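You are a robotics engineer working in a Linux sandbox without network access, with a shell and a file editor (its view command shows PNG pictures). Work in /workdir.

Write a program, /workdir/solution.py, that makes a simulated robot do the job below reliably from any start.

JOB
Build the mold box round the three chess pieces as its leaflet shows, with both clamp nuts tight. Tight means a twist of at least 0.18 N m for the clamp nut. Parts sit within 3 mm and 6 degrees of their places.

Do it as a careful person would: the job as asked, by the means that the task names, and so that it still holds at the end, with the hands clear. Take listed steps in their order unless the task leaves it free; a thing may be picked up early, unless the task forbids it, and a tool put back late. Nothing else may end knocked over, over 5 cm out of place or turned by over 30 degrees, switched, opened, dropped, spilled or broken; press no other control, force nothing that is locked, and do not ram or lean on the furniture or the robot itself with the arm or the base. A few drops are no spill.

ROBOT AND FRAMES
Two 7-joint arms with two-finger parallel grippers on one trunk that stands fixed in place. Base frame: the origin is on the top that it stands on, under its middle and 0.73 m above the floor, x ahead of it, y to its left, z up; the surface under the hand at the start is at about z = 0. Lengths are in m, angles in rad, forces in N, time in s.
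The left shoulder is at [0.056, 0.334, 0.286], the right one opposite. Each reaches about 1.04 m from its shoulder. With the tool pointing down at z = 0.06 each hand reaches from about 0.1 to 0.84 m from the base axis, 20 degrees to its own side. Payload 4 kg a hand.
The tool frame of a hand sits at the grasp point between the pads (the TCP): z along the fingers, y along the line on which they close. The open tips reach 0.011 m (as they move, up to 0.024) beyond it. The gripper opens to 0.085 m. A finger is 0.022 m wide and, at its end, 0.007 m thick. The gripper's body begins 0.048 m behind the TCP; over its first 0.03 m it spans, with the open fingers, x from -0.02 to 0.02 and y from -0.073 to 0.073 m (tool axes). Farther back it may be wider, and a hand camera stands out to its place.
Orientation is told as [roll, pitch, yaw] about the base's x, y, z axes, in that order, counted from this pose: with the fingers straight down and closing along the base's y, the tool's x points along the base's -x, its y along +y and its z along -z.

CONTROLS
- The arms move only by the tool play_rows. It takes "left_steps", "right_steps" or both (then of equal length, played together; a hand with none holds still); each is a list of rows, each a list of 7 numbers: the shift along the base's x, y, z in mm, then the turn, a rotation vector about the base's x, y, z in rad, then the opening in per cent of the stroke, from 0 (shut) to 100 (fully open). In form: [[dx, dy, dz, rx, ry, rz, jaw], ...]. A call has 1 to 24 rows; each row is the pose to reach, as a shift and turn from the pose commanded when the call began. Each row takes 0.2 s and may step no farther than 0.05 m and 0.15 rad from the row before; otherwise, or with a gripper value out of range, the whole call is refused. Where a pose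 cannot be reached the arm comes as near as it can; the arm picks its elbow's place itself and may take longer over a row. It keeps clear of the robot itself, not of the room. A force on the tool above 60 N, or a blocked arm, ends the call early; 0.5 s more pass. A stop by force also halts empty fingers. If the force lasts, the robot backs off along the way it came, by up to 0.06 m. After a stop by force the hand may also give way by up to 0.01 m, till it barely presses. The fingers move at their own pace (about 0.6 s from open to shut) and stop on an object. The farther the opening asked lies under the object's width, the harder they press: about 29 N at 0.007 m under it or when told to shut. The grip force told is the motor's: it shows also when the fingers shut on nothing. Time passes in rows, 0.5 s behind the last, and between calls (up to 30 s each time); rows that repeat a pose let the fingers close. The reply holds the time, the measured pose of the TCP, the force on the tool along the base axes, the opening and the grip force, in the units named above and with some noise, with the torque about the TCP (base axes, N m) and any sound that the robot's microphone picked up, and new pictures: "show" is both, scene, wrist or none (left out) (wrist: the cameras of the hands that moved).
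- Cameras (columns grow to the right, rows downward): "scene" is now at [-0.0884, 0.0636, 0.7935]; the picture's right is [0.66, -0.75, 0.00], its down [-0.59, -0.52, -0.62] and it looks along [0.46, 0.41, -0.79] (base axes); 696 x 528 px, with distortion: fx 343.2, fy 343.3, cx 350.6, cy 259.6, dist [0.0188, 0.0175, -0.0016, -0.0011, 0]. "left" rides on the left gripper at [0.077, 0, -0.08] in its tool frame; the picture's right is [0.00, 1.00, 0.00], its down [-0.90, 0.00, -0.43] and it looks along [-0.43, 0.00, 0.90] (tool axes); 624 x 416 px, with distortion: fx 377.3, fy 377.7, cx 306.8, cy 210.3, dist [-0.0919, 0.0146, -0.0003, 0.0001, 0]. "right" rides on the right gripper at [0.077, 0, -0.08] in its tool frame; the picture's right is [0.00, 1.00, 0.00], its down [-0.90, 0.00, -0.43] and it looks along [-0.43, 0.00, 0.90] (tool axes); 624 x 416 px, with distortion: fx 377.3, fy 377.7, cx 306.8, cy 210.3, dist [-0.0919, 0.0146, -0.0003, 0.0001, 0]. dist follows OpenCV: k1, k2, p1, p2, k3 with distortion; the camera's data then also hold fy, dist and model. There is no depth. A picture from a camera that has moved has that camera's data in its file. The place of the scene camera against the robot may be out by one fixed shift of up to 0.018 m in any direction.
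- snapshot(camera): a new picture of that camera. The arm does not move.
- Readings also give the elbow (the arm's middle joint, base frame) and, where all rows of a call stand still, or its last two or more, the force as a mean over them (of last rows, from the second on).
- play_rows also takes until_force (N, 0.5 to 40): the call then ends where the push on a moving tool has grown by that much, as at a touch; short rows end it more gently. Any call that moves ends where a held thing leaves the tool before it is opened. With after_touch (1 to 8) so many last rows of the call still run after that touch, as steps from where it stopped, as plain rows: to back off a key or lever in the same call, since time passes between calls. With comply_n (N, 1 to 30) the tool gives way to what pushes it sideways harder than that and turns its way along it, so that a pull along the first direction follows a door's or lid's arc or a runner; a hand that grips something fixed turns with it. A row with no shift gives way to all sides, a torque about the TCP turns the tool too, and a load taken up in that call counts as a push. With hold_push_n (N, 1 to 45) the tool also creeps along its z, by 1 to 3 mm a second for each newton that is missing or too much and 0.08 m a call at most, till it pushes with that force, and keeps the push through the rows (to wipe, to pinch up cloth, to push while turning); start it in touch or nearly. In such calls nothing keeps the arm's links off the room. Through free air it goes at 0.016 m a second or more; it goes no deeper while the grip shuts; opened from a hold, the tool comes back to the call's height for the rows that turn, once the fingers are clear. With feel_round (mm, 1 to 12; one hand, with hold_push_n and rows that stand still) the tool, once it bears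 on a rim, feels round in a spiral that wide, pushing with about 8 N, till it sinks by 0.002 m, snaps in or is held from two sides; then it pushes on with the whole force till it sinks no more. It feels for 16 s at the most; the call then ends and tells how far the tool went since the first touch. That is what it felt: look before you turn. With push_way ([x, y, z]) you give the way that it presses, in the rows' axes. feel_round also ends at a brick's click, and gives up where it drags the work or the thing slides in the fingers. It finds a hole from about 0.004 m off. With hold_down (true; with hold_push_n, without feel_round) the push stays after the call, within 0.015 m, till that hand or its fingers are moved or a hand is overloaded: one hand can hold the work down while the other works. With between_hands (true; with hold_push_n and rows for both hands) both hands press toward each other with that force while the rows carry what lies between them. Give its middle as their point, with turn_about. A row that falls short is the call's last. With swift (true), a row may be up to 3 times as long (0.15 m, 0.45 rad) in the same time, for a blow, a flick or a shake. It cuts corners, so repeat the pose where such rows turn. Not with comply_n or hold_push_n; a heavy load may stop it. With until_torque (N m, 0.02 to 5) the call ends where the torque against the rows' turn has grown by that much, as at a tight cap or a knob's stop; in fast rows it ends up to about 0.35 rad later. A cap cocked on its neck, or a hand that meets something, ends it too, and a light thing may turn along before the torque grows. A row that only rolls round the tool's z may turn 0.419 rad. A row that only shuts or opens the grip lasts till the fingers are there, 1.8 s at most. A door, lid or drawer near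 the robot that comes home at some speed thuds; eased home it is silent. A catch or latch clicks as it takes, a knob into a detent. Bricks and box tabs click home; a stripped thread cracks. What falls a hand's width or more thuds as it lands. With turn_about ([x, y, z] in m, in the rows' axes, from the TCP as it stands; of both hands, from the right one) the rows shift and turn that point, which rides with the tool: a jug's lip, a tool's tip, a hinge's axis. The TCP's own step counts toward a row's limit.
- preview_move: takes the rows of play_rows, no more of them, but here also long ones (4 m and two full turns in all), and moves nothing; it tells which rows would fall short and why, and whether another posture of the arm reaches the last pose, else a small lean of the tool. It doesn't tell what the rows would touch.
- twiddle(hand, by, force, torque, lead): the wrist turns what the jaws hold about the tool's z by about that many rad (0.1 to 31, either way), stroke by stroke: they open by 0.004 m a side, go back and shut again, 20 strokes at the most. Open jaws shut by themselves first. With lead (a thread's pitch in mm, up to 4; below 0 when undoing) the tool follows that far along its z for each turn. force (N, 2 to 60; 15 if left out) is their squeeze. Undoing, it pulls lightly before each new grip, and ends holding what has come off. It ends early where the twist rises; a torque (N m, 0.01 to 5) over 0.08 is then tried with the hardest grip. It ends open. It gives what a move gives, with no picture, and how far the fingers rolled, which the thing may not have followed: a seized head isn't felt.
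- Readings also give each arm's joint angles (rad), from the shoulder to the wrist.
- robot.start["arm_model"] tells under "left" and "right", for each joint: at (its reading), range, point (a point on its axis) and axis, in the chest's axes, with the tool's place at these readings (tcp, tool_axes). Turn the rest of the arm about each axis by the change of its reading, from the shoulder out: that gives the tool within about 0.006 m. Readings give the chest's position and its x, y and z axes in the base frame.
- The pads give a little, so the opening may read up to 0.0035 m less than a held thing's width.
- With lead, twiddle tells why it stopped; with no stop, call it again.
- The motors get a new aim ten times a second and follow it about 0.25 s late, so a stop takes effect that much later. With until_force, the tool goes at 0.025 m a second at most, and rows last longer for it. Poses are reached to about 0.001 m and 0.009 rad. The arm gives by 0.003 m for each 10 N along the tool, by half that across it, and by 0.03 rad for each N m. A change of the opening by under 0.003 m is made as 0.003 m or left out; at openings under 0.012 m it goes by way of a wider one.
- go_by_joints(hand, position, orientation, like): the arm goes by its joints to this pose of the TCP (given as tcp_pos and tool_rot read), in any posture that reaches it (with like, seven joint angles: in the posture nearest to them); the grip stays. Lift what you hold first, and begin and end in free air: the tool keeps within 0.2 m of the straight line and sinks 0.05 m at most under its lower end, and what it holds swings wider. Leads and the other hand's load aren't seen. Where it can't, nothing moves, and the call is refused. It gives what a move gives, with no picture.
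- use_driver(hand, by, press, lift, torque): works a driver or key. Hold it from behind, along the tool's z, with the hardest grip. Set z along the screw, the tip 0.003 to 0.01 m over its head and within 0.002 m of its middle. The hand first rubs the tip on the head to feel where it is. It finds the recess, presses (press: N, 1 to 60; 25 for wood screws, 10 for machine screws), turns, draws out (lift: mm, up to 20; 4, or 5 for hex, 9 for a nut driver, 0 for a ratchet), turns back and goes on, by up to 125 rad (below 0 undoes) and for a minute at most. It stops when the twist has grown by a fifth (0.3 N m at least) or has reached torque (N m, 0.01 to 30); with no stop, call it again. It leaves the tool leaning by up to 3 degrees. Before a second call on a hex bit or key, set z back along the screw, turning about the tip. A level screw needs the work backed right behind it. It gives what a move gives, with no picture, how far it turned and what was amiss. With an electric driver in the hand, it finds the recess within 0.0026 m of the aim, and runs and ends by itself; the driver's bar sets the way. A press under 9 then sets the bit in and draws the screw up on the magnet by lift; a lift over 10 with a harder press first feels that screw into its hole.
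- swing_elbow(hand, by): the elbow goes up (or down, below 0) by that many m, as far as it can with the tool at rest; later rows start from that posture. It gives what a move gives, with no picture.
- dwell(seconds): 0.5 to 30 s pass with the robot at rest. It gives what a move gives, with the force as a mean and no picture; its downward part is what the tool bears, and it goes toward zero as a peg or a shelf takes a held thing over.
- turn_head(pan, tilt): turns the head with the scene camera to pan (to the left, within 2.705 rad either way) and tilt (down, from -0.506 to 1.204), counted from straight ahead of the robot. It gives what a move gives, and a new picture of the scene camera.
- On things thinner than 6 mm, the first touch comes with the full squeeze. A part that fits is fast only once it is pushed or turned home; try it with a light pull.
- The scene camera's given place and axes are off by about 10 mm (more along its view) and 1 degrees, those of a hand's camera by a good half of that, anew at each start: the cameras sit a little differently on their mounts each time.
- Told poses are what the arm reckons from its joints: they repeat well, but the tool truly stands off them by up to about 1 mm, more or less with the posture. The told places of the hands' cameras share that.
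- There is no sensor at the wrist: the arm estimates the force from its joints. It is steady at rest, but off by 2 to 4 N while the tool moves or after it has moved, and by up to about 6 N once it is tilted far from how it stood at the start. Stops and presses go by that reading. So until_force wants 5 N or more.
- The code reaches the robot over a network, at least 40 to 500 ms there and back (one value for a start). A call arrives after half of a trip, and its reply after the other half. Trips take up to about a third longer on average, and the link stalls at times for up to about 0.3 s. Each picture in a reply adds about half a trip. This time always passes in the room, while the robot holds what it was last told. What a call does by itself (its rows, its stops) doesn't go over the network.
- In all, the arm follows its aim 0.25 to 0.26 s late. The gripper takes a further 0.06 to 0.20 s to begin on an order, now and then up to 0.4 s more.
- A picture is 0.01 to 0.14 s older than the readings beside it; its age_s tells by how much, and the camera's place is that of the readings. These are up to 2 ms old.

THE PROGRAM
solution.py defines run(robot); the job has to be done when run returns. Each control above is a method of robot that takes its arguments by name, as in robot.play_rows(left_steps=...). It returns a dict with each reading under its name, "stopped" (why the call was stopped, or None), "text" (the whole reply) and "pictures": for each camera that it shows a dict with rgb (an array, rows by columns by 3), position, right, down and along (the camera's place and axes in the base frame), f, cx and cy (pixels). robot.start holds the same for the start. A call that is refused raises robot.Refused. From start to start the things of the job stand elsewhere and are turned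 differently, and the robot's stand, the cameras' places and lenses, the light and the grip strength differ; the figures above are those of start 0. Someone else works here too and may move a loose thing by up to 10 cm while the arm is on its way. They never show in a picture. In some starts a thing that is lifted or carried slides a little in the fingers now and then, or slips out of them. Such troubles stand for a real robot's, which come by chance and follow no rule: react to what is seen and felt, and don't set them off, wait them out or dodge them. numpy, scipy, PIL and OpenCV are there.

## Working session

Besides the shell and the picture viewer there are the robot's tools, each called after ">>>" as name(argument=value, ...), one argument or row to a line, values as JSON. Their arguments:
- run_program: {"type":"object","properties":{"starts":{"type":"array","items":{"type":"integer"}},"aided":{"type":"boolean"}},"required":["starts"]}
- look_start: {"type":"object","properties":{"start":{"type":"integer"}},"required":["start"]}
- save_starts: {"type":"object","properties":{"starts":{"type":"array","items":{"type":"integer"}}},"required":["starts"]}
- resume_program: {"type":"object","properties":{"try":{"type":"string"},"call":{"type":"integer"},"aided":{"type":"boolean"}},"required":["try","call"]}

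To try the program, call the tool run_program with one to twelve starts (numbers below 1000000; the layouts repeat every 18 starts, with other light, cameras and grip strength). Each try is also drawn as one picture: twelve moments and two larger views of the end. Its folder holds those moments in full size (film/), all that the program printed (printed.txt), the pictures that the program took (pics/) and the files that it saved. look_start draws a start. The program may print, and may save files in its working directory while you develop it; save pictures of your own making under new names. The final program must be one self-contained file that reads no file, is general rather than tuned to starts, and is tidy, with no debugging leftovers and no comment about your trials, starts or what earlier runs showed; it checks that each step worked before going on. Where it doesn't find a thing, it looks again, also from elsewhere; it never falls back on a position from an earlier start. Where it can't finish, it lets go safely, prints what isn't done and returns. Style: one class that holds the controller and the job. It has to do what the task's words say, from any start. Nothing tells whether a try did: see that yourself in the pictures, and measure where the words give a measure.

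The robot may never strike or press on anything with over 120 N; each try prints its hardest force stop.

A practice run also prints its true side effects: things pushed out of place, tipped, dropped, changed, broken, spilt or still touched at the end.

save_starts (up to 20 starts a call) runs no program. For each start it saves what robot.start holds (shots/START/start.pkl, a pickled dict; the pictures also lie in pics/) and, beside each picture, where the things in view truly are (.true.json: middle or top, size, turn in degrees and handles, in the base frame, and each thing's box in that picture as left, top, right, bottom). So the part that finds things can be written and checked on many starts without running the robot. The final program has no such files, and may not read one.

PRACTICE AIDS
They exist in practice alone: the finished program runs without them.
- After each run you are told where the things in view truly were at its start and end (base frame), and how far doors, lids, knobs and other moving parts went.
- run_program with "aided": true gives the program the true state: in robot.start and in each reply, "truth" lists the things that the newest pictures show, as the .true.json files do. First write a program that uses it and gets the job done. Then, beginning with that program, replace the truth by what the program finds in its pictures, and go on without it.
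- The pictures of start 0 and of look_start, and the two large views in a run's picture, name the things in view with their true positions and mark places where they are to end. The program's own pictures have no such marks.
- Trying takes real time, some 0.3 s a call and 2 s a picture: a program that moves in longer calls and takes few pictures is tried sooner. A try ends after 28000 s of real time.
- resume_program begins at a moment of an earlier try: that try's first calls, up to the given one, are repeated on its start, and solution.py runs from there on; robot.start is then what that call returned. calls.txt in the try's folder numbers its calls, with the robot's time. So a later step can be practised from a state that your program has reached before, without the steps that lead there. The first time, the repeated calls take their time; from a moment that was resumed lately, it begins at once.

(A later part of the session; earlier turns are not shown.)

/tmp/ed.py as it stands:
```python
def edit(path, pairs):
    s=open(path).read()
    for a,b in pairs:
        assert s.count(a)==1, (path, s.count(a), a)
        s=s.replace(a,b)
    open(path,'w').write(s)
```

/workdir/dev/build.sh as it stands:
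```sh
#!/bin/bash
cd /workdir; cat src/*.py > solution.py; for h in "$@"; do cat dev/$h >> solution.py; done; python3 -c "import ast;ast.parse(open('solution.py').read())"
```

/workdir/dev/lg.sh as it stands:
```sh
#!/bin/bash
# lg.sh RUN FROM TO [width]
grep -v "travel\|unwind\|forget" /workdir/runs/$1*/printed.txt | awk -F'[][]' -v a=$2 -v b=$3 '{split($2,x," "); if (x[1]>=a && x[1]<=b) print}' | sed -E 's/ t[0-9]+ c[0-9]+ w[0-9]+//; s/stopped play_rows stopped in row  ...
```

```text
                                                                                                                                                                                                                                                                                                                                                                                                                                                                                                                                                                                                                                                                                                                                                                                                                                                                                                                                                                                                                                                                                                                                                                                                                                                                                                                                                                                                                                                                                                                                                                                                                                                                                                                                                                                                                                                                                                                                                                                  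                                                                                                                                                                                                                                                                                                                                                                                                                                                                                                                                                                                                              end

start 140: the program ran to its end; ended at 1483 s after 446 calls; force stops 0; side effects: none; picture: runs/037_start140/film.png
truly, at the start (base frame, m): mold base middle [0.392, 0.016, 0.049], turned -89.0 degrees; resin rook middle [0.118, -0.1, 0.025], turned -96.0 degrees; resin bishop middle [0.305, -0.231, 0.028], turned -61.0 degrees; resin pawn middle [0.389, -0.14, 0.022], turned 29.0 degrees; corner post middle [0.392, -0.316, 0.035], turned 118.0 degrees; corner post middle [0.179, -0.19, 0.035], turned 68.0 degrees; corner post middle [0.24, -0.263, 0.035], turned 64.0 degrees; corner post middle [0.229, -0.126, 0.035], turned -102.0 degrees; long wall middle [0.375, 0.325, 0.035], turned 0.0 degrees; long wall middle [0.375, 0.245, 0.035], turned 0.0 degrees; short wall middle [0.375, 0.285, 0.035], turned 0.0 degrees; short wall middle [0.375, 0.205, 0.035], turned 0.0 degrees; top frame middle [0.23, 0.03, 0.016], turned -90.0 degrees; clamp nut middle [0.118, 0.025, 0.007], turned -74.0 degrees; clamp nut middle [0.223, 0.2, 0.007], turned 115.0 degrees; leaflet middle [0.599, 0.042, 0.133], turned -92.0 degrees
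truly, at the end (base frame, m): mold base middle [0.39, 0.016, 0.049], turned -91.0 degrees; resin rook middle [0.391, 0.054, 0.036], turned -82.0 degrees; resin bishop middle [0.39, 0.013, 0.039], turned -32.0 degrees; resin pawn middle [0.39, -0.023, 0.033], turned 43.0 degrees; corner post middle [0.356, 0.084, 0.043], turned -91.0 degrees; corner post middle [0.425, -0.053, 0.043], turned 88.0 degrees; corner post middle [0.428, 0.083, 0.043], turned 179.0 degrees; corner post middle [0.353, -0.051, 0.043], turned -1.0 degrees; long wall middle [0.354, 0.017, 0.047], turned -92.0 degrees; long wall middle [0.427, 0.015, 0.047], turned -91.0 degrees; short wall middle [0.388, -0.052, 0.047], turned -2.0 degrees; short wall middle [0.392, 0.083, 0.047], turned -1.0 degrees; top frame middle [0.39, 0.016, 0.082], turned -92.0 degrees; clamp nut middle [0.388, -0.086, 0.093], turned -150.0 degrees; clamp nut middle [0.392, 0.118, 0.093], turned 42.0 degrees; small thumb nut middle [0.278, -0.63, 0.084], turned -90.0 degrees
                                                                                                                                                                                                                                                                                                                                                                                                                                                                                                                                                                                                                                                                                                                                                                                                                                                                                                                                                                                                                                                                                                                                                                                                                                                                                                                                                                                                             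                                                                                                                                                                                                                                                                                                                                                                                                                                                                                                                                                                                                                                                                                                                                                                                                                                                                                                                                                                                                                                                                                                                                                                                   end

start 141: the program ran to its end; ended at 1264 s after 407 calls; force stops 0; side effects: none; picture: runs/037_start141/film.png
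truly, at the start (base frame, m): mold base middle [0.43, -0.07, 0.049], turned 180.0 degrees; resin rook middle [0.296, 0.16, 0.025], turned -38.0 degrees; resin bishop middle [0.155, -0.286, 0.028], turned -101.0 degrees; resin pawn middle [0.234, 0.012, 0.022], turned -138.0 degrees; corner post middle [0.531, 0.174, 0.035], turned -96.0 degrees; corner post middle [0.137, -0.025, 0.035], turned 81.0 degrees; corner post middle [0.214, 0.071, 0.035], turned 89.0 degrees; corner post middle [0.218, -0.135, 0.035], turned 86.0 degrees; long wall middle [0.725, -0.075, 0.035], turned -90.0 degrees; long wall middle [0.645, -0.075, 0.035], turned -90.0 degrees; short wall middle [0.685, -0.075, 0.035], turned -90.0 degrees; short wall middle [0.605, -0.075, 0.035], turned -90.0 degrees; top frame middle [0.447, 0.07, 0.016], turned -179.0 degrees; clamp nut middle [0.632, 0.201, 0.007], turned -87.0 degrees; clamp nut middle [0.487, -0.16, 0.007], turned -112.0 degrees; leaflet middle [0.424, -0.295, 0.133], turned 179.0 degrees
truly, at the end (base frame, m): mold base middle [0.428, -0.069, 0.049], turned 179.0 degrees; resin rook middle [0.468, -0.069, 0.036], turned -98.0 degrees; resin bishop middle [0.426, -0.069, 0.039], turned 3.0 degrees; resin pawn middle [0.39, -0.069, 0.033], turned 162.0 degrees; corner post middle [0.361, -0.032, 0.043], turned -91.0 degrees; corner post middle [0.497, -0.034, 0.043], turned 179.0 degrees; corner post middle [0.496, -0.106, 0.043], turned 89.0 degrees; corner post middle [0.36, -0.104, 0.043], turned -1.0 degrees; long wall middle [0.428, -0.105, 0.047], turned -1.0 degrees; long wall middle [0.43, -0.033, 0.047], turned 179.0 degrees; short wall middle [0.497, -0.071, 0.047], turned -91.0 degrees; short wall middle [0.361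, -0.068, 0.047], turned -91.0 degrees; top frame middle [0.428, -0.069, 0.082], turned 179.0 degrees; clamp nut middle [0.326, -0.067, 0.093], turned 129.0 degrees; clamp nut middle [0.53, -0.071, 0.093], turned -143.0 degrees
                                                                                                                                                                                                                                                                                                                                                                                                                                                                                                                                                                                                                                                                                                                                                                                                                                                                                                                                                                                                                                                                                                                                                                                                                                                                                                                                                                                                                                                                                                                                                                                                                                                                                                                                                                                                                                                                                                                                                                                                                                                                                                                                                                                                                                                            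                                                                                                                                                                                                                                                                                                                                    end

start 142: the program ran to its end; ended at 1450 s after 445 calls; force stops 0; side effects: none; picture: runs/037_start142/film.png
truly, at the start (base frame, m): mold base middle [0.361, 0.462, 0.049], turned -88.0 degrees; resin rook middle [0.314, 0.272, 0.025], turned 145.0 degrees; resin bishop middle [0.545, 0.209, 0.028], turned -83.0 degrees; resin pawn middle [0.453, 0.414, 0.022], turned -161.0 degrees; corner post middle [0.47, 0.2, 0.035], turned -69.0 degrees; corner post middle [0.165, 0.316, 0.035], turned -5.0 degrees; corner post middle [0.192, 0.194, 0.035], turned 87.0 degrees; corner post middle [0.451, 0.352, 0.035], turned 77.0 degrees; long wall middle [0.375, 0.775, 0.035], turned 0.0 degrees; long wall middle [0.375, 0.695, 0.035], turned 0.0 degrees; short wall middle [0.375, 0.735, 0.035], turned 0.0 degrees; short wall middle [0.375, 0.655, 0.035], turned 0.0 degrees; top frame middle [0.23, 0.48, 0.016], turned -90.0 degrees; clamp nut middle [0.501, 0.757, 0.007], turned -139.0 degrees; clamp nut middle [0.174, 0.719, 0.007], turned 12.0 degrees; small thumb nut middle [0.321, -0.152, 0.084], turned -90.0 degrees
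truly, at the end (base frame, m): mold base middle [0.36, 0.462, 0.049], turned -88.0 degrees; resin rook middle [0.359, 0.501, 0.036], turned -168.0 degrees; resin bishop middle [0.36, 0.461, 0.039], turned -36.0 degrees; resin pawn middle [0.361, 0.423, 0.033], turned -146.0 degrees; corner post middle [0.395, 0.531, 0.043], turned -178.0 degrees; corner post middle [0.327, 0.393, 0.043], turned 2.0 degrees; corner post middle [0.323, 0.529, 0.043], turned -88.0 degrees; corner post middle [0.398, 0.395, 0.043], turned 93.0 degrees; long wall middle [0.325, 0.462, 0.047], turned -88.0 degrees; long wall middle [0.396, 0.464, 0.047], turned -89.0 degrees; short wall middle [0.362, 0.395, 0.047], turned -179.0 degrees; short wall middle [0.359, 0.53, 0.047], turned 1.0 degrees; top frame middle [0.36, 0.462, 0.082], turned -89.0 degrees; clamp nut middle [0.363, 0.36, 0.093], turned -114.0 degrees; clamp nut middle [0.357, 0.564, 0.093], turned -48.0 degrees; white insert carton middle [0.005, -0.665, 0.01], turned 4.0 degrees
                                                                                                                                                                                                                                                                                                                                                                                                                                                                                                                                                                                                                                                                                                                                                                                                                                                                                                                                                                                                                                                                                                                                                                                                                                                                                                                                                                                                            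                                                                                                                                                                                                                                                                                                                                                                                                                                                                                                                                                                                                                                                                                                                                                                                                                                                                                                                                                                                                                                                                                                                                                                                    end

start 143: the program ran to its end; ended at 810 s after 333 calls; force stops 0; side effects: none; picture: runs/037_start143/film.png
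truly, at the start (base frame, m): mold base middle [0.387, 0.096, 0.049], turned -85.0 degrees; resin rook middle [0.636, -0.073, 0.025], turned -149.0 degrees; resin bishop middle [0.386, -0.108, 0.028], turned -60.0 degrees; resin pawn middle [0.238, -0.059, 0.022], turned 149.0 degrees; corner post middle [0.448, -0.145, 0.035], turned -175.0 degrees; corner post middle [0.316, -0.116, 0.035], turned 77.0 degrees; corner post middle [0.107, -0.025, 0.035], turned 144.0 degrees; corner post middle [0.596, -0.205, 0.035], turned 50.0 degrees; long wall middle [0.375, 0.425, 0.035], turned 0.0 degrees; long wall middle [0.375, 0.345, 0.035], turned 0.0 degrees; short wall middle [0.375, 0.385, 0.035], turned 0.0 degrees; short wall middle [0.375, 0.305, 0.035], turned 0.0 degrees; top frame middle [0.24, 0.11, 0.016], turned -90.0 degrees; clamp nut middle [0.078, 0.121, 0.007], turned -84.0 degrees; clamp nut middle [0.202, 0.437, 0.007], turned -3.0 degrees; leaflet middle [0.596, 0.192, 0.133], turned -92.0 degrees
truly, at the end (base frame, m): mold base middle [0.387, 0.095, 0.049], turned -85.0 degrees; resin rook middle [0.384, 0.134, 0.036], turned -143.0 degrees; resin bishop middle [0.387, 0.094, 0.039], turned -114.0 degrees; resin pawn middle [0.391, 0.057, 0.033], turned 132.0 degrees; corner post middle [0.357, 0.025, 0.043], turned 6.0 degrees; corner post middle [0.344, 0.159, 0.043], turned -84.0 degrees; corner post middle [0.416, 0.167, 0.043], turned -175.0 degrees; corner post middle [0.429, 0.032, 0.043], turned 95.0 degrees; long wall middle [0.375, 0.425, 0.035], turned 0.0 degrees; long wall middle [0.375, 0.345, 0.035], turned 0.0 degrees; short wall middle [0.376, 0.385, 0.035], turned 0.0 degrees; short wall middle [0.394, 0.028, 0.047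], turned 5.0 degrees; top frame middle [0.24, 0.11, 0.016], turned -90.0 degrees; clamp nut middle [0.078, 0.121, 0.007], turned -84.0 degrees; clamp nut middle [0.202, 0.437, 0.007], turned -3.0 degrees; leaflet middle [0.596, 0.192, 0.133], turned -92.0 degrees
                                                                                                                                                                                                                                                                                                                                                                                                                                                                                                                                                                                                                                                                                                                                                                                                                                                                                                                                                                                                                                                                                                                                                                                                                                                                                                                                                                                                                                                                                                                                                                                                                                                                                                                                                                                                                                                                                                                                                                                                                                                                                                                                                                                                                       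                                                                                                                                                                                                                                                                                                                                                                         end
```

```bash
cd /workdir; grep -E "TROUBLE|Traceback|Error|Not done|built and|SOUND|TIGHTEN|is not in its" runs/037_start1*/printed.txt | cut -c1-260
```

```text
runs/037_start132/printed.txt:[244 t518 c54 w483] TROUBLE RuntimeError('the long wall slipped out of the fingers')
runs/037_start132/printed.txt:[262 t553 c56 w518] TROUBLE TypeError("can't multiply sequence by non-int of type 'numpy.bool'")
runs/037_start132/printed.txt:Traceback (most recent call last):
runs/037_start132/printed.txt:TypeError: can't multiply sequence by non-int of type 'numpy.bool'
runs/037_start132/printed.txt:Traceback (most recent call last):
runs/037_start132/printed.txt:TypeError: can't multiply sequence by non-int of type 'numpy.bool'
runs/037_start133/printed.txt:[150 t368 c38 w333] TROUBLE RuntimeError('the post slipped out of the fingers')
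runs/037_start133/printed.txt:[404 t1259 c106 w1426] TIGHTEN -0.102 True
runs/037_start133/printed.txt:[411 t1299 c109 w1488] TIGHTEN 0.102 True
runs/037_start133/printed.txt:[419 t1335 c112 w1539] TIGHTEN -0.102 True
runs/037_start133/printed.txt:The mold box is built and clamped.
runs/037_start134/printed.txt:[385 t1262 c89 w1477] TIGHTEN -0.102 True
runs/037_start134/printed.txt:[392 t1306 c92 w1550] TIGHTEN 0.102 True
runs/037_start134/printed.txt:[415 t1371 c95 w1637] TIGHTEN -0.102 True
runs/037_start134/printed.txt:The mold box is built and clamped.
runs/037_start135/printed.txt:[216 t525 c55 w476] TROUBLE RuntimeError('the short wall slipped out of the fingers')
runs/037_start135/printed.txt:[229 t550 c57 w499] TROUBLE TypeError("can't multiply sequence by non-int of type 'numpy.bool'")
runs/037_start135/printed.txt:Traceback (most recent call last):
runs/037_start135/printed.txt:TypeError: can't multiply sequence by non-int of type 'numpy.bool'
runs/037_start135/printed.txt:Traceback (most recent call last):
runs/037_start135/printed.txt:TypeError: can't multiply sequence by non-int of type 'numpy.bool'
runs/037_start136/printed.txt:[192 t431 c49 w396] TROUBLE RuntimeError('the short wall slipped out of the fingers')
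runs/037_start136/printed.txt:[205 t452 c50 w416] TROUBLE TypeError("can't multiply sequence by non-int of type 'numpy.bool'")
runs/037_start136/printed.txt:Traceback (most recent call last):
runs/037_start136/printed.txt:TypeError: can't multiply sequence by non-int of type 'numpy.bool'
runs/037_start136/printed.txt:Traceback (most recent call last):
runs/037_start136/printed.txt:TypeError: can't multiply sequence by non-int of type 'numpy.bool'
runs/037_start137/printed.txt:[356 t1172 c93 w1354] TIGHTEN -0.102 True
runs/037_start137/printed.txt:[379 t1234 c96 w1439] TIGHTEN 0.102 True
runs/037_start137/printed.txt:[386 t1269 c99 w1484] TIGHTEN -0.102 True
runs/037_start137/printed.txt:The mold box is built and clamped.
runs/037_start138/printed.txt:[334 t840 c95 w891] TROUBLE RuntimeError('the nut is not where it was')
runs/037_start138/printed.txt:[381 t1156 c110 w1367] TIGHTEN -0.102 True
runs/037_start138/printed.txt:[389 t1196 c113 w1431] TIGHTEN 0.102 True
runs/037_start138/printed.txt:[396 t1231 c117 w1480] TIGHTEN -0.102 True
runs/037_start138/printed.txt:The mold box is built and clamped.
runs/037_start139/printed.txt:[101 t323 c53 w288] TROUBLE RuntimeError('the bishop is not where it was')
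runs/037_start139/printed.txt:[415 t1437 c165 w1640] TIGHTEN -0.102 True
runs/037_start139/printed.txt:[423 t1480 c169 w1698] TIGHTEN 0.102 True
runs/037_start139/printed.txt:[446 t1550 c173 w1800] TIGHTEN -0.102 True
runs/037_start139/printed.txt:The mold box is built and clamped.
runs/037_start140/printed.txt:[356 t863 c87 w767] TROUBLE RuntimeError('the nut is not where it was')
runs/037_start140/printed.txt:[427 t1386 c107 w1539] TIGHTEN -0.102 True
runs/037_start140/printed.txt:[435 t1432 c110 w1612] TIGHTEN 0.102 True
runs/037_start140/printed.txt:[442 t1467 c113 w1663] TIGHTEN -0.102 True
runs/037_start140/printed.txt:The mold box is built and clamped.
runs/037_start141/printed.txt:[355 t1122 c91 w1389] TIGHTEN -0.102 True
runs/037_start141/printed.txt:[378 t1182 c94 w1476] TIGHTEN 0.102 True
runs/037_start141/printed.txt:[401 t1246 c96 w1565] TIGHTEN -0.102 True
runs/037_start141/printed.txt:The mold box is built and clamped.
runs/037_start142/printed.txt:[425 t1358 c119 w1533] TIGHTEN -0.102 True
runs/037_start142/printed.txt:[433 t1399 c122 w1597] TIGHTEN 0.102 True
runs/037_start142/printed.txt:[440 t1435 c123 w1651] TIGHTEN -0.102 True
runs/037_start142/printed.txt:The mold box is built and clamped.
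runs/037_start143/printed.txt:[273 t655 c71 w580]    SOUND None .0, 0.0, 1.0]] | head pan, tilt: [0.291, 0.998] | heard: thud | stopped in row 8 (left hand): the held thing left the tool; the commanded pose is now the measured one
runs/037_start143/printed.txt:[273 t657 c71 w580] TROUBLE RuntimeError('the short wall slipped out of the fingers')
runs/037_start143/printed.txt:[333 t809 c91 w711] TROUBLE TypeError("can't multiply sequence by non-int of type 'numpy.bool'")
runs/037_start143/printed.txt:Traceback (most recent call last):
runs/037_start143/printed.txt:TypeError: can't multiply sequence by non-int of type 'numpy.bool'
runs/037_start143/printed.txt:Traceback (most recent call last):
runs/037_start143/printed.txt:TypeError: can't multiply sequence by non-int of type 'numpy.bool'
```

```bash
cd /workdir; for s in 132 135 136 143; do echo "=== $s"; tail -n 25 runs/037_start$s/printed.txt | cut -c1-220; done
```

```text
=== 132
                                  ~~~^^^^^^^^^^^^^^^
  File "solution.py", line 2233, in advance
    self.seek(missing[0])
    ~~~~~~~~~^^^^^^^^^^^^
  File "solution.py", line 2315, in new
    t = _time.process_time(); r = old(self, *a, **k); _S.cpu += _time.process_time() - _time.process_time()
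                                  ~~~^^^^^^^^^^^^^^^
  File "solution.py", line 1632, in seek
    self.examine(names, np.linspace(*ends, 64))
    ~~~~~~~~~~~~^^^^^^^^^^^^^^^^^^^^^^^^^^^^^^^
  File "solution.py", line 2315, in new
    t = _time.process_time(); r = old(self, *a, **k); _S.cpu += _time.process_time() - _time.process_time()
                                  ~~~^^^^^^^^^^^^^^^
  File "solution.py", line 1670, in examine
    self.settle(*found)
    ~~~~~~~~~~~^^^^^^^^
  File "solution.py", line 2316, in new
    after(self, r, *a, **k); return r
    ~~~~~^^^^^^^^^^^^^^^^^^
  File "solution.py", line 2352, in <lambda>
    _wrap("settle", lambda s, r, name, pose: _log("SETTLE", name, _show(pose), "astray" * s.things[-1].astray, _err(s.things[-1])))
                                                                               ~~~~~~~~~^~~~~~~~~~~~~~~~~~~~~
TypeError: can't multiply sequence by non-int of type 'numpy.bool'
[262 t553 c56 w518] end
                                                                                                                                                                                                                            
=== 135
                                  ~~~^^^^^^^^^^^^^^^
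  File "solution.py", line 2233, in advance
    self.seek(missing[0])
    ~~~~~~~~~^^^^^^^^^^^^
  File "solution.py", line 2315, in new
    t = _time.process_time(); r = old(self, *a, **k); _S.cpu += _time.process_time() - _time.process_time()
                                  ~~~^^^^^^^^^^^^^^^
  File "solution.py", line 1632, in seek
    self.examine(names, np.linspace(*ends, 64))
    ~~~~~~~~~~~~^^^^^^^^^^^^^^^^^^^^^^^^^^^^^^^
  File "solution.py", line 2315, in new
    t = _time.process_time(); r = old(self, *a, **k); _S.cpu += _time.process_time() - _time.process_time()
                                  ~~~^^^^^^^^^^^^^^^
  File "solution.py", line 1670, in examine
    self.settle(*found)
    ~~~~~~~~~~~^^^^^^^^
  File "solution.py", line 2316, in new
    after(self, r, *a, **k); return r
    ~~~~~^^^^^^^^^^^^^^^^^^
  File "solution.py", line 2352, in <lambda>
    _wrap("settle", lambda s, r, name, pose: _log("SETTLE", name, _show(pose), "astray" * s.things[-1].astray, _err(s.things[-1])))
                                                                               ~~~~~~~~~^~~~~~~~~~~~~~~~~~~~~
TypeError: can't multiply sequence by non-int of type 'numpy.bool'
[229 t550 c57 w499] end
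                                                                                                                                                                                                                            
=== 136
                                  ~~~^^^^^^^^^^^^^^^
  File "solution.py", line 2233, in advance
    self.seek(missing[0])
    ~~~~~~~~~^^^^^^^^^^^^
  File "solution.py", line 2315, in new
    t = _time.process_time(); r = old(self, *a, **k); _S.cpu += _time.process_time() - _time.process_time()
                                  ~~~^^^^^^^^^^^^^^^
  File "solution.py", line 1632, in seek
    self.examine(names, np.linspace(*ends, 64))
    ~~~~~~~~~~~~^^^^^^^^^^^^^^^^^^^^^^^^^^^^^^^
  File "solution.py", line 2315, in new
    t = _time.process_time(); r = old(self, *a, **k); _S.cpu += _time.process_time() - _time.process_time()
                                  ~~~^^^^^^^^^^^^^^^
  File "solution.py", line 1670, in examine
    self.settle(*found)
    ~~~~~~~~~~~^^^^^^^^
  File "solution.py", line 2316, in new
    after(self, r, *a, **k); return r
    ~~~~~^^^^^^^^^^^^^^^^^^
  File "solution.py", line 2352, in <lambda>
    _wrap("settle", lambda s, r, name, pose: _log("SETTLE", name, _show(pose), "astray" * s.things[-1].astray, _err(s.things[-1])))
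                                                                               ~~~~~~~~~^~~~~~~~~~~~~~~~~~~~~
TypeError: can't multiply sequence by non-int of type 'numpy.bool'
[205 t452 c50 w416] end
                                                                                                                                                                                                                            
=== 143
                                              ~~~~~~~~~~~~^^
  File "solution.py", line 2361, in _advance
    try: return _adv(self)
                ~~~~^^^^^^
  File "solution.py", line 2315, in new
    t = _time.process_time(); r = old(self, *a, **k); _S.cpu += _time.process_time() - _time.process_time()
                                  ~~~^^^^^^^^^^^^^^^
  File "solution.py", line 2231, in advance
    self.examine([unsure[0].kind], np.tile(middle_of(unsure[0]), (64, 1)), unsure[0])
    ~~~~~~~~~~~~^^^^^^^^^^^^^^^^^^^^^^^^^^^^^^^^^^^^^^^^^^^^^^^^^^^^^^^^^^^^^^^^^^^^^
  File "solution.py", line 2315, in new
    t = _time.process_time(); r = old(self, *a, **k); _S.cpu += _time.process_time() - _time.process_time()
                                  ~~~^^^^^^^^^^^^^^^
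  File "solution.py", line 1670, in examine
    self.settle(*found)
    ~~~~~~~~~~~^^^^^^^^
  File "solution.py", line 2316, in new
    after(self, r, *a, **k); return r
    ~~~~~^^^^^^^^^^^^^^^^^^
  File "solution.py", line 2352, in <lambda>
    _wrap("settle", lambda s, r, name, pose: _log("SETTLE", name, _show(pose), "astray" * s.things[-1].astray, _err(s.things[-1])))
                                                                               ~~~~~~~~~^~~~~~~~~~~~~~~~~~~~~
TypeError: can't multiply sequence by non-int of type 'numpy.bool'
[333 t809 c91 w711] end
                                                                                                                                                                                                                            
```

```bash
cd /workdir; dev/lg.sh 037_start132 230 262 200; echo; dev/lg.sh 037_start135 204 229 200; echo; dev/lg.sh 037_start136 180 205 200
```

```text
[230] inserted long wall base [-0.5, -3.0, 2.8]
[231] delivered long wall base [394.2 90.6 16. ] [ 0. 0. -88.6]
[234] pressed 0.1018 [0.5, -2.0, 3.7]
[236] track base True [358.5 89.8 0. ] [ 0. 0. -88.5] 
[236] sits post [-0.068 0.036] None
[236] sits short wall [-0.068 0. ] None
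[236] plan long wall [0.375 0.345] 1.29 left lean 0/0 w5 -> base [0.323 0.089 0.016] tilt 0
[236] plan_step long wall [0.375 0.345] 1.29 left lean 0/0 w5 -> base [0.323 0.089 0.016] tilt 0
[238] track rack True [375.3 365.2 0. ] [0. 0. 0.1] 
[238] measure long wall True [375.4 345.2 4. ] [0. 0. 0.1] 
[238] approached long wall [0.375 0.345] 1.26 left lean 0/0 w5 -> base [0.323 0.089 0.016] tilt 0
[241] shows long wall True [0. 0. 0.] 
[244] stopped play_rows stopped in row 6 (left hand): the held thing left the tool; the commanded pose is now the measured one [0.3755, 0.3458, 0.129] [-1.0, -2.0, 0.9] 0.0
[244] TROUBLE RuntimeError('the long wall slipped out of the fingers')
[247] track base True [358.4 89.6 0. ] [ 0. 0. -88.4] 
[247] sits post [-0.068 0.036] None
[251] track base True [358.4 89.7 0. ] [ 0. 0. -88.4] 
[251] inspected
[262] TROUBLE TypeError("can't multiply sequence by non-int of type 'numpy.bool'")
[262] end

[206] pressed 0.1015 [0.0, 0.6, 5.5]
[208] track base True [357.8 34. 0. ] [ 0. 0. -84.] 
[208] plan short wall [0.375 0.285] 2.16 left lean 0/0 w5 -> base [0.351 0.102 0.016] tilt 0
[208] plan_step short wall [0.375 0.285] 2.16 left lean 0/0 w5 -> base [0.351 0.102 0.016] tilt 0
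[210] track rack True [375.2 264.5 0. ] [ 0. 0. -0.1] 
[210] measure short wall True [375.3 284.5 4. ] [ 0. 0. -0.1] 
[210] approached short wall [0.375 0.285] 2.13 left lean 0/0 w5 -> base [0.351 0.102 0.016] tilt 0
[213] shows short wall True [0. 0. 0.] 
[216] stopped play_rows stopped in row 6 (left hand): the held thing left the tool; the commanded pose is now the measured one [0.3748, 0.285, 0.1344] [0.9, -0.7, 2.8] 0.0
[216] TROUBLE RuntimeError('the short wall slipped out of the fingers')
[218] track base True [358.1 34.6 0. ] [ 0. 0. -84.] 
[218] inspected
[229] TROUBLE TypeError("can't multiply sequence by non-int of type 'numpy.bool'")
[229] end

[180] delivered post base [375.4 119.5 8. ] [ 0. 0. -92.5]
[184] track base True [408.1 50.5 0. ] [ 0. 0. -92.3] 
[184] inspected
[184] plan short wall [0.374 0.206] 2.06 left lean 0/0 w5 -> base [ 0.405 -0.017 0.016] tilt 0
[184] plan_step short wall [0.374 0.206] 2.06 left lean 0/0 w5 -> base [ 0.405 -0.017 0.016] tilt 0
[186] track rack True [374.4 265.2 0. ] [ 0. 0. -0.1] 
[186] measure short wall True [374.3 205.2 4. ] [ 0. 0. -0.1] 
[186] approached short wall [0.374 0.205] 2.01 left lean 0/0 w5 -> base [ 0.405 -0.017 0.016] tilt 0
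[189] shows short wall True [0. 0. 0.] 
[192] stopped play_rows stopped in row 6 (left hand): the held thing left the tool; the commanded pose is now the measured one [0.3753, 0.2052, 0.1315] [0.6, 0.6, 1.7] 0.0
[192] TROUBLE RuntimeError('the short wall slipped out of the fingers')
[196] track base True [408. 50.4 0. ] [ 0. 0. -92.3] 
[196] inspected
[205] TROUBLE TypeError("can't multiply sequence by non-int of type 'numpy.bool'")
[205] end
```

```bash
cd /workdir; dev/lg.sh 037_start143 255 333 200 | head -80; cat dev/hook.py
```

```text
[256] track base True [387. 94.7 0. ] [ 0. 0. -84.5] 
[256] grip [ 0.3 0.8 72.2] [-179.8 -0.2 -0. ] 0.7 151 0.66 w 0.0048 
[258] inserted short wall base [0.3, 1.7, 1.0]
[259] delivered short wall base [393.5 27. 16. ] [0. 0. 5.5]
[262] pressed 0.1026 [0.4, 1.7, 2.2]
[264] track base True [387.3 94.6 0. ] [ 0. 0. -84.5] 
[264] plan short wall [0.376 0.384] 2.18 left lean 0/0 w5 -> base [0.381 0.162 0.016] tilt 0
[264] plan_step short wall [0.376 0.384] 2.18 left lean 0/0 w5 -> base [0.381 0.162 0.016] tilt 0
[266] track rack True [376. 364.6 0. ] [0. 0. 0.] 
[266] measure short wall True [376. 384.6 4. ] [0. 0. 0.] 
[266] approached short wall [0.376 0.385] 2.14 left lean 0/0 w5 -> base [0.381 0.162 0.016] tilt 0
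[269] shows short wall True [0. 0. 0.] 
[272] picked short wall width 0.0048 grip [-0.1 0.2 72.1] [-179.8 0.1 -0.2]
[273] SOUND None .0, 0.0, 1.0]] | head pan, tilt: [0.291, 0.998] | heard: thud | stopped in row 8 (left hand): the held thing left the tool; the commanded pose is now the measured one
[273] stopped play_rows stopped in row 8 (left hand): the held thing left the tool; the commanded pose is now the measured one [0.3795, 0.2043, 0.184] [1.2, 2.5, -0.6] 0.0
[273] TROUBLE RuntimeError('the short wall slipped out of the fingers')
[275] track base True [387.4 95.2 0. ] [ 0. 0. -84.4] 
[275] inspected
[284] SETTLE short wall [385.2 273.2 1.8] [73.3 0.3 -3.2] astray 
[284] examined ['short wall'] [0.38 0.218 0.02 ]
[284] sought short wall
[284] plan short wall [0.385 0.273] 11.60 left lean 17/0 w61 -> table [ 0.427 -0.128 0.002] tilt 90
[284] plan_step short wall [0.385 0.273] 11.60 left lean 17/0 w61 -> table [ 0.427 -0.128 0.002] tilt 90
[288] shows short wall True [-1.5 0.6 -0. ] 
[288] measure short wall True [383.7 273.8 1.7] [73.2 0.3 -2.3] 
[288] approached short wall [0.384 0.274] 11.45 left lean 17/0 w61 -> table [ 0.427 -0.128 0.002] tilt 90
[291] shows short wall True [-0.3 0.2 -0. ] 
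[294] picked short wall width 0.0608 grip [-28.1 0.1 16.1] [-90. -0.1 -90. ]
[298] TOUCH row 7 [0.4558, -0.1115, 0.0201] [0.1, 0.9, 2.8] 0.0608
[299] delivered short wall table [ 426.6 -128.4 2.5] [ 90. 0. 120.]
[309] SETTLE short wall [480.4 -97.1 2.6] [-90. -0.1 119.8] astray 
[309] examined ['short wall'] [ 0.453 -0.113 0.003]
[309] plan short wall [ 0.48 -0.097] 8.42 left lean 50/40 w61 -> rack [0.376 0.385 0.004] tilt 0
[309] plan_step short wall [ 0.48 -0.097] 8.42 left lean 50/40 w61 -> rack [0.376 0.385 0.004] tilt 0
[312] shows short wall True [-0.4 0.5 0. ] 
[312] measure short wall True [480. -96.6 2.5] [-90. -0. 120.3] 
[312] approached short wall [ 0.48 -0.097] 8.25 left lean 50/40 w61 -> rack [0.376 0.385 0.004] tilt 0
[315] shows short wall True [ 0.5 -1.1 -0. ] 
[318] picked short wall width 0.0608 grip [24.5 -0.6 58.9] [139.8 0.1 -89.9]
[320] track rack True [377.3 365. 0. ] [ 0. 0. -0.1] 
[320] grip [24.7 1.1 59. ] [139.9 0. -89.8] 0.86 324 0.31 w 0.0608 
[322] track rack True [377.3 364.8 0. ] [ 0. 0. -0.2] 
[322] grip [24.7 1.1 59. ] [139.9 0. -89.8] 0.8 82 0.45 w 0.0608 
[324] inserted short wall rack [-0.3, -0.3, 2.9]
[325] delivered short wall rack [377.4 384.8 4. ] [ 0. 0. -0.2]
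[333] TROUBLE TypeError("can't multiply sequence by non-int of type 'numpy.bool'")
[333] end


# ======== DEV HOOK (not part of the final program) ========
import time as _time, traceback as _tb, pickle as _pickle
np.set_printoptions(precision=3, suppress=True, linewidth=200)
_NAMES = {"base": "mold base", "rook": "resin rook", "bishop": "resin bishop", "pawn": "resin pawn", "post": "corner post",
          "frame": "top frame", "nut": "clamp nut", "long wall": "long wall", "short wall": "short wall", "leaflet": "leaflet"}
def _show(pose):
    return f'{np.round(pose[:3,3]*1000,1)} {np.round(np.degrees(Rotation.from_matrix(pose[:3,:3]).as_euler("xyz")),1)}'
_S = SimpleNamespace(job=None, n=0, truth={}, view=0, cpu=_time.process_time(), drawn=0, wall=_time.time())
def _log(*a):
    print(f'[{_S.n:3d} t{_S.job.readings["t"]:.0f} c{_time.process_time()-_S.cpu:.0f} w{_time.time()-_S.wall:.0f}]', *a, flush=True)
class _Robot:
    def __init__(s, r): s.r = r; s.start = r.start; s.Refused = r.Refused; s.note(r.start)
    def note(s, reply):
        if reply.get("truth"): _S.truth = reply["truth"]
    def __getattr__(s, name):
        def f(**k):
            _S.n += 1
            reply = getattr(s.r, name)(**k); s.note(reply)
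            if name == "twiddle": _log("   tw", round(k["by"], 2), k["torque"], reply.get("fingers rolled"), reply.get("strokes"), reply.get(k["hand"] + "_grip_force"))
            if name == "play_rows" and "feel_round" in k: _log("   feel", reply["text"][-200:].replace("\n", " | "))
            if reply.get("sound") or "sound" in reply.get("text", "") or "heard" in reply.get("text", ""): _log("   SOUND", reply.get("sound"), reply["text"][-160:].replace("\n", " | "))
            if reply.get("stopped"):
                h = k.get("hand") or ("left" if "left_steps" in k else "right")
                _log("   stopped", name, reply["stopped"], reply.get(h + "_tcp_pos"), reply.get(h + "_ft_force"), reply.get(h + "_gripper_width"))
            return reply
        return f
def _err(thing, pose=None):
    pose = thing.pose if pose is None else pose
    if thing.kind not in _NAMES: return ""
    m = carry(pose, KINDS[thing.kind].middle)
    ts = [t for t in _S.truth if t["name"] == _NAMES.get(thing.kind)]
    if thing.kind == "leaflet": m = carry(pose, (0, 0.0965, 0.1325))
    if not ts: return ""
    t = min(ts, key=lambda t: np.linalg.norm(m - t["centre"]))
    return f'err {np.round((m - t["centre"]) * 1000, 1)} yaw {(np.degrees(yaw_of(pose)) - t["yaw"] + 180) % 360 - 180:.0f} tilt {t["tilt"]}'
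def _draw(view, bodies, name, others=()):
    im = cv2.resize(np.clip(view.rgb[..., ::-1], 0, 255).astype("u1"), None, fx=1.5, fy=1.5, interpolation=cv2.INTER_CUBIC)
    for k, (m, p) in enumerate(bodies):
        for q in outline(view, m, p, list(others) + bodies[:k] + bodies[k+1:]).pixels:
            cv2.circle(im, tuple(np.round((q + 0.5) * 1.5 - 0.5).astype(int)), 1, (0, 0, 255), -1)
    cv2.imwrite(f"d{_S.n:03d}_{name}.jpg", im)
def _wrap(name, after):
    old = getattr(MoldBoxBuilder, name)
    def new(self, *a, **k):
        t = _time.process_time(); r = old(self, *a, **k); _S.cpu += _time.process_time() - _time.process_time()
        after(self, r, *a, **k); return r
    setattr(MoldBoxBuilder, name, new)
def _things(self, *a, **k):
    for t in self.things: _log("  ", t.kind, _show(t.pose), t.sure, _err(t))
_wrap("get_bearings", lambda s, r: (_log("mounts", {h: _show(m) for h, m in s.mounts.items()}), _things(s)))
_wrap("survey", _things)
_wrap("find_base", lambda s, r, v: _log("find_base", v.camera, _show(r.pose), round(r.support, 2), r.count, round(r.miss, 2)))
_wrap("unwind", lambda s, r, h, *a: _log("unwind", h, np.round(s.joints(h), 2)))
_wrap("swing", lambda s, r, h, *a: r or _log("SWING refused", h, np.round(a[0], 2)))
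_wrap("travel", lambda s, r, h, g: _log("travel", h, np.round(g[:3, 3], 3), np.round(tool_angles(g), 2), "J", np.round(s.joints(h), 2)))
def _say(p):
    if not p: return "NONE"
    a, b = p.part.pose @ p.grasp, p.place.holder.pose @ p.way @ p.grasp
    return f"{p.part.kind} {p.part.pose[:2, 3].round(3)} {p.cost:.2f} {p.hand} lean {np.degrees(np.arccos(-a[2,2])):.0f}/{np.degrees(np.arccos(-b[2,2])):.0f} w{p.width*1000:.0f} {'CRAMPED' * p.cramped} -> {p.place.holder.kind} {pose_at(p.place)[:3,3].round(3)} tilt {np.degrees(tilt_of(p.place.pose)):.0f}"
_wrap("plan_for", lambda s, r, *a: _log("plan", _say(r)))
_wrap("plan_step", lambda s, r, *a: _log("plan_step", _say(r)))
_wrap("approach", lambda s, r, *a: _log("approached", _say(r)))
_wrap("measure", lambda s, r, p, v: (_log("measure", p.kind, r, _show(p.pose), _err(p)), _draw(v, [body_of(p)], "measure", s.bodies(p))))
_wrap("pick", lambda s, r, p: _log("picked", p.part.kind, "width", s.width(p.hand), "grip", _show(p.part.grip)))
_wrap("feel_grip", lambda s, r, h, v: (_log("  grip", _show(s.load.grip), round(r.support, 2), r.count, round(r.miss, 2), "w", s.width(h), _err(s.load, r.pose)),
      _draw(v, [(face_of(s.load), r.pose)], "grip", s.bodies(s.load))))
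_wrap("track", lambda s, r, h, *a: _log("  track", h.kind, r, _show(h.pose), _err(h)))
_wrap("insert", lambda s, r, h, p, w: _log("inserted", p.kind, p.holder.kind, s.readings[h + "_ft_force"]))
_wrap("fill", lambda s, r, seats: _AID and _log("filled", [(t["name"], np.round(1000 * carry(inverse(s.base.pose), t["centre"]), 1), t["tilt"], t["foot_top_z"]) for t in _S.truth if t["name"] in [_NAMES[q.kind] for q in seats]]))
def _tr(self, *names):
    return [(t["name"][-5:], np.round(1000 * carry(inverse(self.base.pose), t["centre"]), 1).tolist(), t["yaw"], t["tilt"]) for t in _S.truth if t["name"] in names]
_wrap("sits", lambda s, r, seat, v: r or (_log("  sits", seat.kind, seat.pose[:2, 3], r), r is False and _draw(v, [(KINDS[seat.kind].face, seat.part.pose)], "sits_" + seat.kind[:4], s.bodies(seat.part))))
_wrap("inspect", lambda s, r: _log("inspected"))
_wrap("twiddle", lambda s, r, h, turns, torque: (_log("twiddle", h, turns, torque, r, _show(s.tool(h))), _AID and (s.call("snapshot", camera=h), _log("     ", _tr(s, "clamp nut", "top frame", "mold base")))))
_wrap("deliver", lambda s, r, h, p, w: _log("delivered", p.kind, p.holder.kind, _show(pose_at(p))))
_wrap("press_home", lambda s, r, h, seat: _log("pressed", s.tool(h)[2, 3].round(4), s.readings[h + "_ft_force"]))
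_wrap("tighten", lambda s, r, seat: _log("TIGHTEN", seat.pose[0, 3], r))
_wrap("crank", lambda s, r, h: _log("  crank"))
TIME_LIMIT = 2300
_wrap("seek", lambda s, r, k: _log("sought", k))
_wrap("examine", lambda s, r, names, spots, *a: _log("examined", names, spots[16].round(3)))
_wrap("settle", lambda s, r, name, pose: _log("SETTLE", name, _show(pose), "astray" * s.things[-1].astray, _err(s.things[-1])))
_wrap("forget", lambda s, r, p: _log("  forget", p.kind, p.pose[:3, 3].round(3)))
def _dump(self, *a):
    state = {k: v for k, v in vars(self).items() if k not in ("robot", "overview", "album")}
    state["readings"] = {k: v for k, v in state["readings"].items() if k not in ("pictures", "truth")}
    _pickle.dump(state, open(f"state_{_S.n:03d}.pkl", "wb"))
_wrap("advance", _dump)
_adv = MoldBoxBuilder.advance
def _advance(self):
    try: return _adv(self)
    except Exception as e:
        _log("TROUBLE", repr(e))
        if not isinstance(e, RuntimeError): _tb.print_exc(file=__import__("sys").stdout)
        raise
MoldBoxBuilder.advance = _advance
_oldshows = shows_part
def shows_part(view, part, others):
    before = part.pose; r = _oldshows(view, part, others)
    _log("  shows", part.kind, r, np.round(1000 * (part.pose - before)[:3, 3], 1), _err(part))
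    if not r: _draw(view, [body_of(part)], "shows", others)
    return r
_AID = False
_RESUME = None
_look = MoldBoxBuilder.look
def _looked(self, camera, picture=None):
    view = _look(self, camera, picture)
    state = dict(n=_S.n, camera=camera, pose=view.pose, told=view.told, cast=np.median(self.casts[camera], axis=0), things=[dict(vars(t)) for t in self.things],
                 load=self.load and dict(vars(self.load)), tool=camera in HANDS and self.tool(camera), width=camera in HANDS and self.width(camera), truth=_S.truth)
    with open("looks.pkl", "ab") as f: _pickle.dump(state, f)
    return view
MoldBoxBuilder.look = _looked
def run(robot):
    global _AID
    print("wall", _time.strftime("%H:%M:%S"), __import__("os").getcwd())
    _AID = bool(robot.start.get("truth"))
    if _RESUME:
        import base64, zlib
        _S.job = MoldBoxBuilder.__new__(MoldBoxBuilder)
        vars(_S.job).update(_pickle.loads(zlib.decompress(base64.b64decode(_RESUME[1]))), robot=_Robot(robot), overview=[], album=[])
        _S.job.readings.update(robot.start); _S.n = _RESUME[0]
        if "_after_resume" in globals(): _after_resume(_S.job)
    else:
        _S.job = MoldBoxBuilder(_Robot(robot))
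    try: _S.job.run()
    except Exception: _tb.print_exc(file=__import__("sys").stdout)
    _log("end")
    print(" " * 2500 * (not _RESUME) + "end")
```

```bash
cd /workdir; python - <<'E'
exec(open('/workdir/dev/ed.py').read())
edit('/workdir/dev/hook.py',[
('''        after(self, r, *a, **k); return r
''','''        try: after(self, r, *a, **k)
        except Exception as e: print("HOOK", name, repr(e))
        return r
'''),
('"astray" * s.things[-1].astray','"astray" * bool(s.things[-1].astray)'),
("{'CRAMPED' * p.cramped}","{'CRAMPED' * bool(p.cramped)}"),
])
E
grep -n "def settle" -A48 src/50_class.py
```

```text
539:    def settle(self, name, pose):
540-        """Takes note of a part: it is in a free seat, or in the rack, or stands upright, or else it is astray."""
541-        kind, part = KINDS[name], thing_of(name, pose)
542-        upright = min((pose @ way for way in kind.turns), key=tilt_of)
543-        seats = [seat for seat in self.seats if seat.kind == name and seat.part is None
544-                 and apart(upright, pose_at(seat)) < 0.004
545-                 and -0.006 < upright[2, 3] - seat.pose[2, 3] < 0.003 + seat.stop * seat.threaded]
546-        slots = [slot for rack in self.known("rack") if "wall" in name for slot in rack_places(rack, name, np.eye(3))
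547-                 if np.abs((inverse(pose_at(slot)) @ upright)[1:3, 3]).max() < 0.006
548-                 and apart(upright, pose_at(slot)) < 0.04]
549-        if tilt_of(upright) < 0.1 and seats:
550-            seats[0].part, part.pose = part, pose_at(seats[0])
551-        elif tilt_of(upright) < 0.2 and slots:
552-            local = inverse(pose_at(slots[0])) @ upright
553-            part.astray = part.sure = abs(local[1, 2]) > 0.1
554-            part.pose = turned_over(pose_at(slots[0]) @ flat_pose(local[0, 3], 0), (0, 0, 0.008), (1, 0, 0),
555-                                    -local[1, 2] * part.astray)
556-        elif name == "frame":
557-            part.pose = upright
558-        elif tilt_of(upright) < 0.1 and "wall" not in name:
559-            part.pose = grounded(kind, levelled(upright))
560-        else:
561-            part.astray = part.sure = True
562-            if len(kind.spins) == ROUND:
563-                part.pose = pose @ flat_pose(0, 0, 0, np.arctan2(pose[2, 1], pose[2, 0]))
564-            elif "wall" in name:
565-                part.pose = laid_flat(kind, pose)
566-        self.things.append(part)
567-
568-    def track(self, holder, view, guess=None):
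569-        """Brings the pose of the base or the rack, and of the parts in it, up to date; tells whether it was seen."""
570-        start = holder.pose if guess is None else guess
571-        firm = 0.33 if holder is not self.base else 0.25 if self.holds("frame") else 0.45
572-        for doubt, count in ((doubt_of(1, 0.4, 0.1, 0.15), 40), (doubt_of(3, 0.4, 0.1, 1.5), 120)):
573-            result = self.fit_holder(holder, view, start, doubt)
574-            if result.support > 0.55 and result.firmness > firm and result.count >= count:
575-                pose = levelled(result.pose, 0)
576-                for part in self.riders(holder):
577-                    part.pose = pose @ inverse(holder.pose) @ part.pose
578-                holder.pose = pose
579-                return True
580-        return False
581-
582-    def watch_base(self, views):
583-        """Adds a picture of the whole base to some views; the base is searched for if it has been moved."""
584-        for distance in (0.3, 0.36, 0.42):
585-            view = self.look_at(self.base.pose[:3, 3], distance, unlike=views)
586-            if view is not None:
587-                views.append(view)
```

```bash
cd /workdir; dev/build.sh hook.py && python -c "import ast;ast.parse(open('solution.py').read());print('ok')"
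```

```text
ok
```

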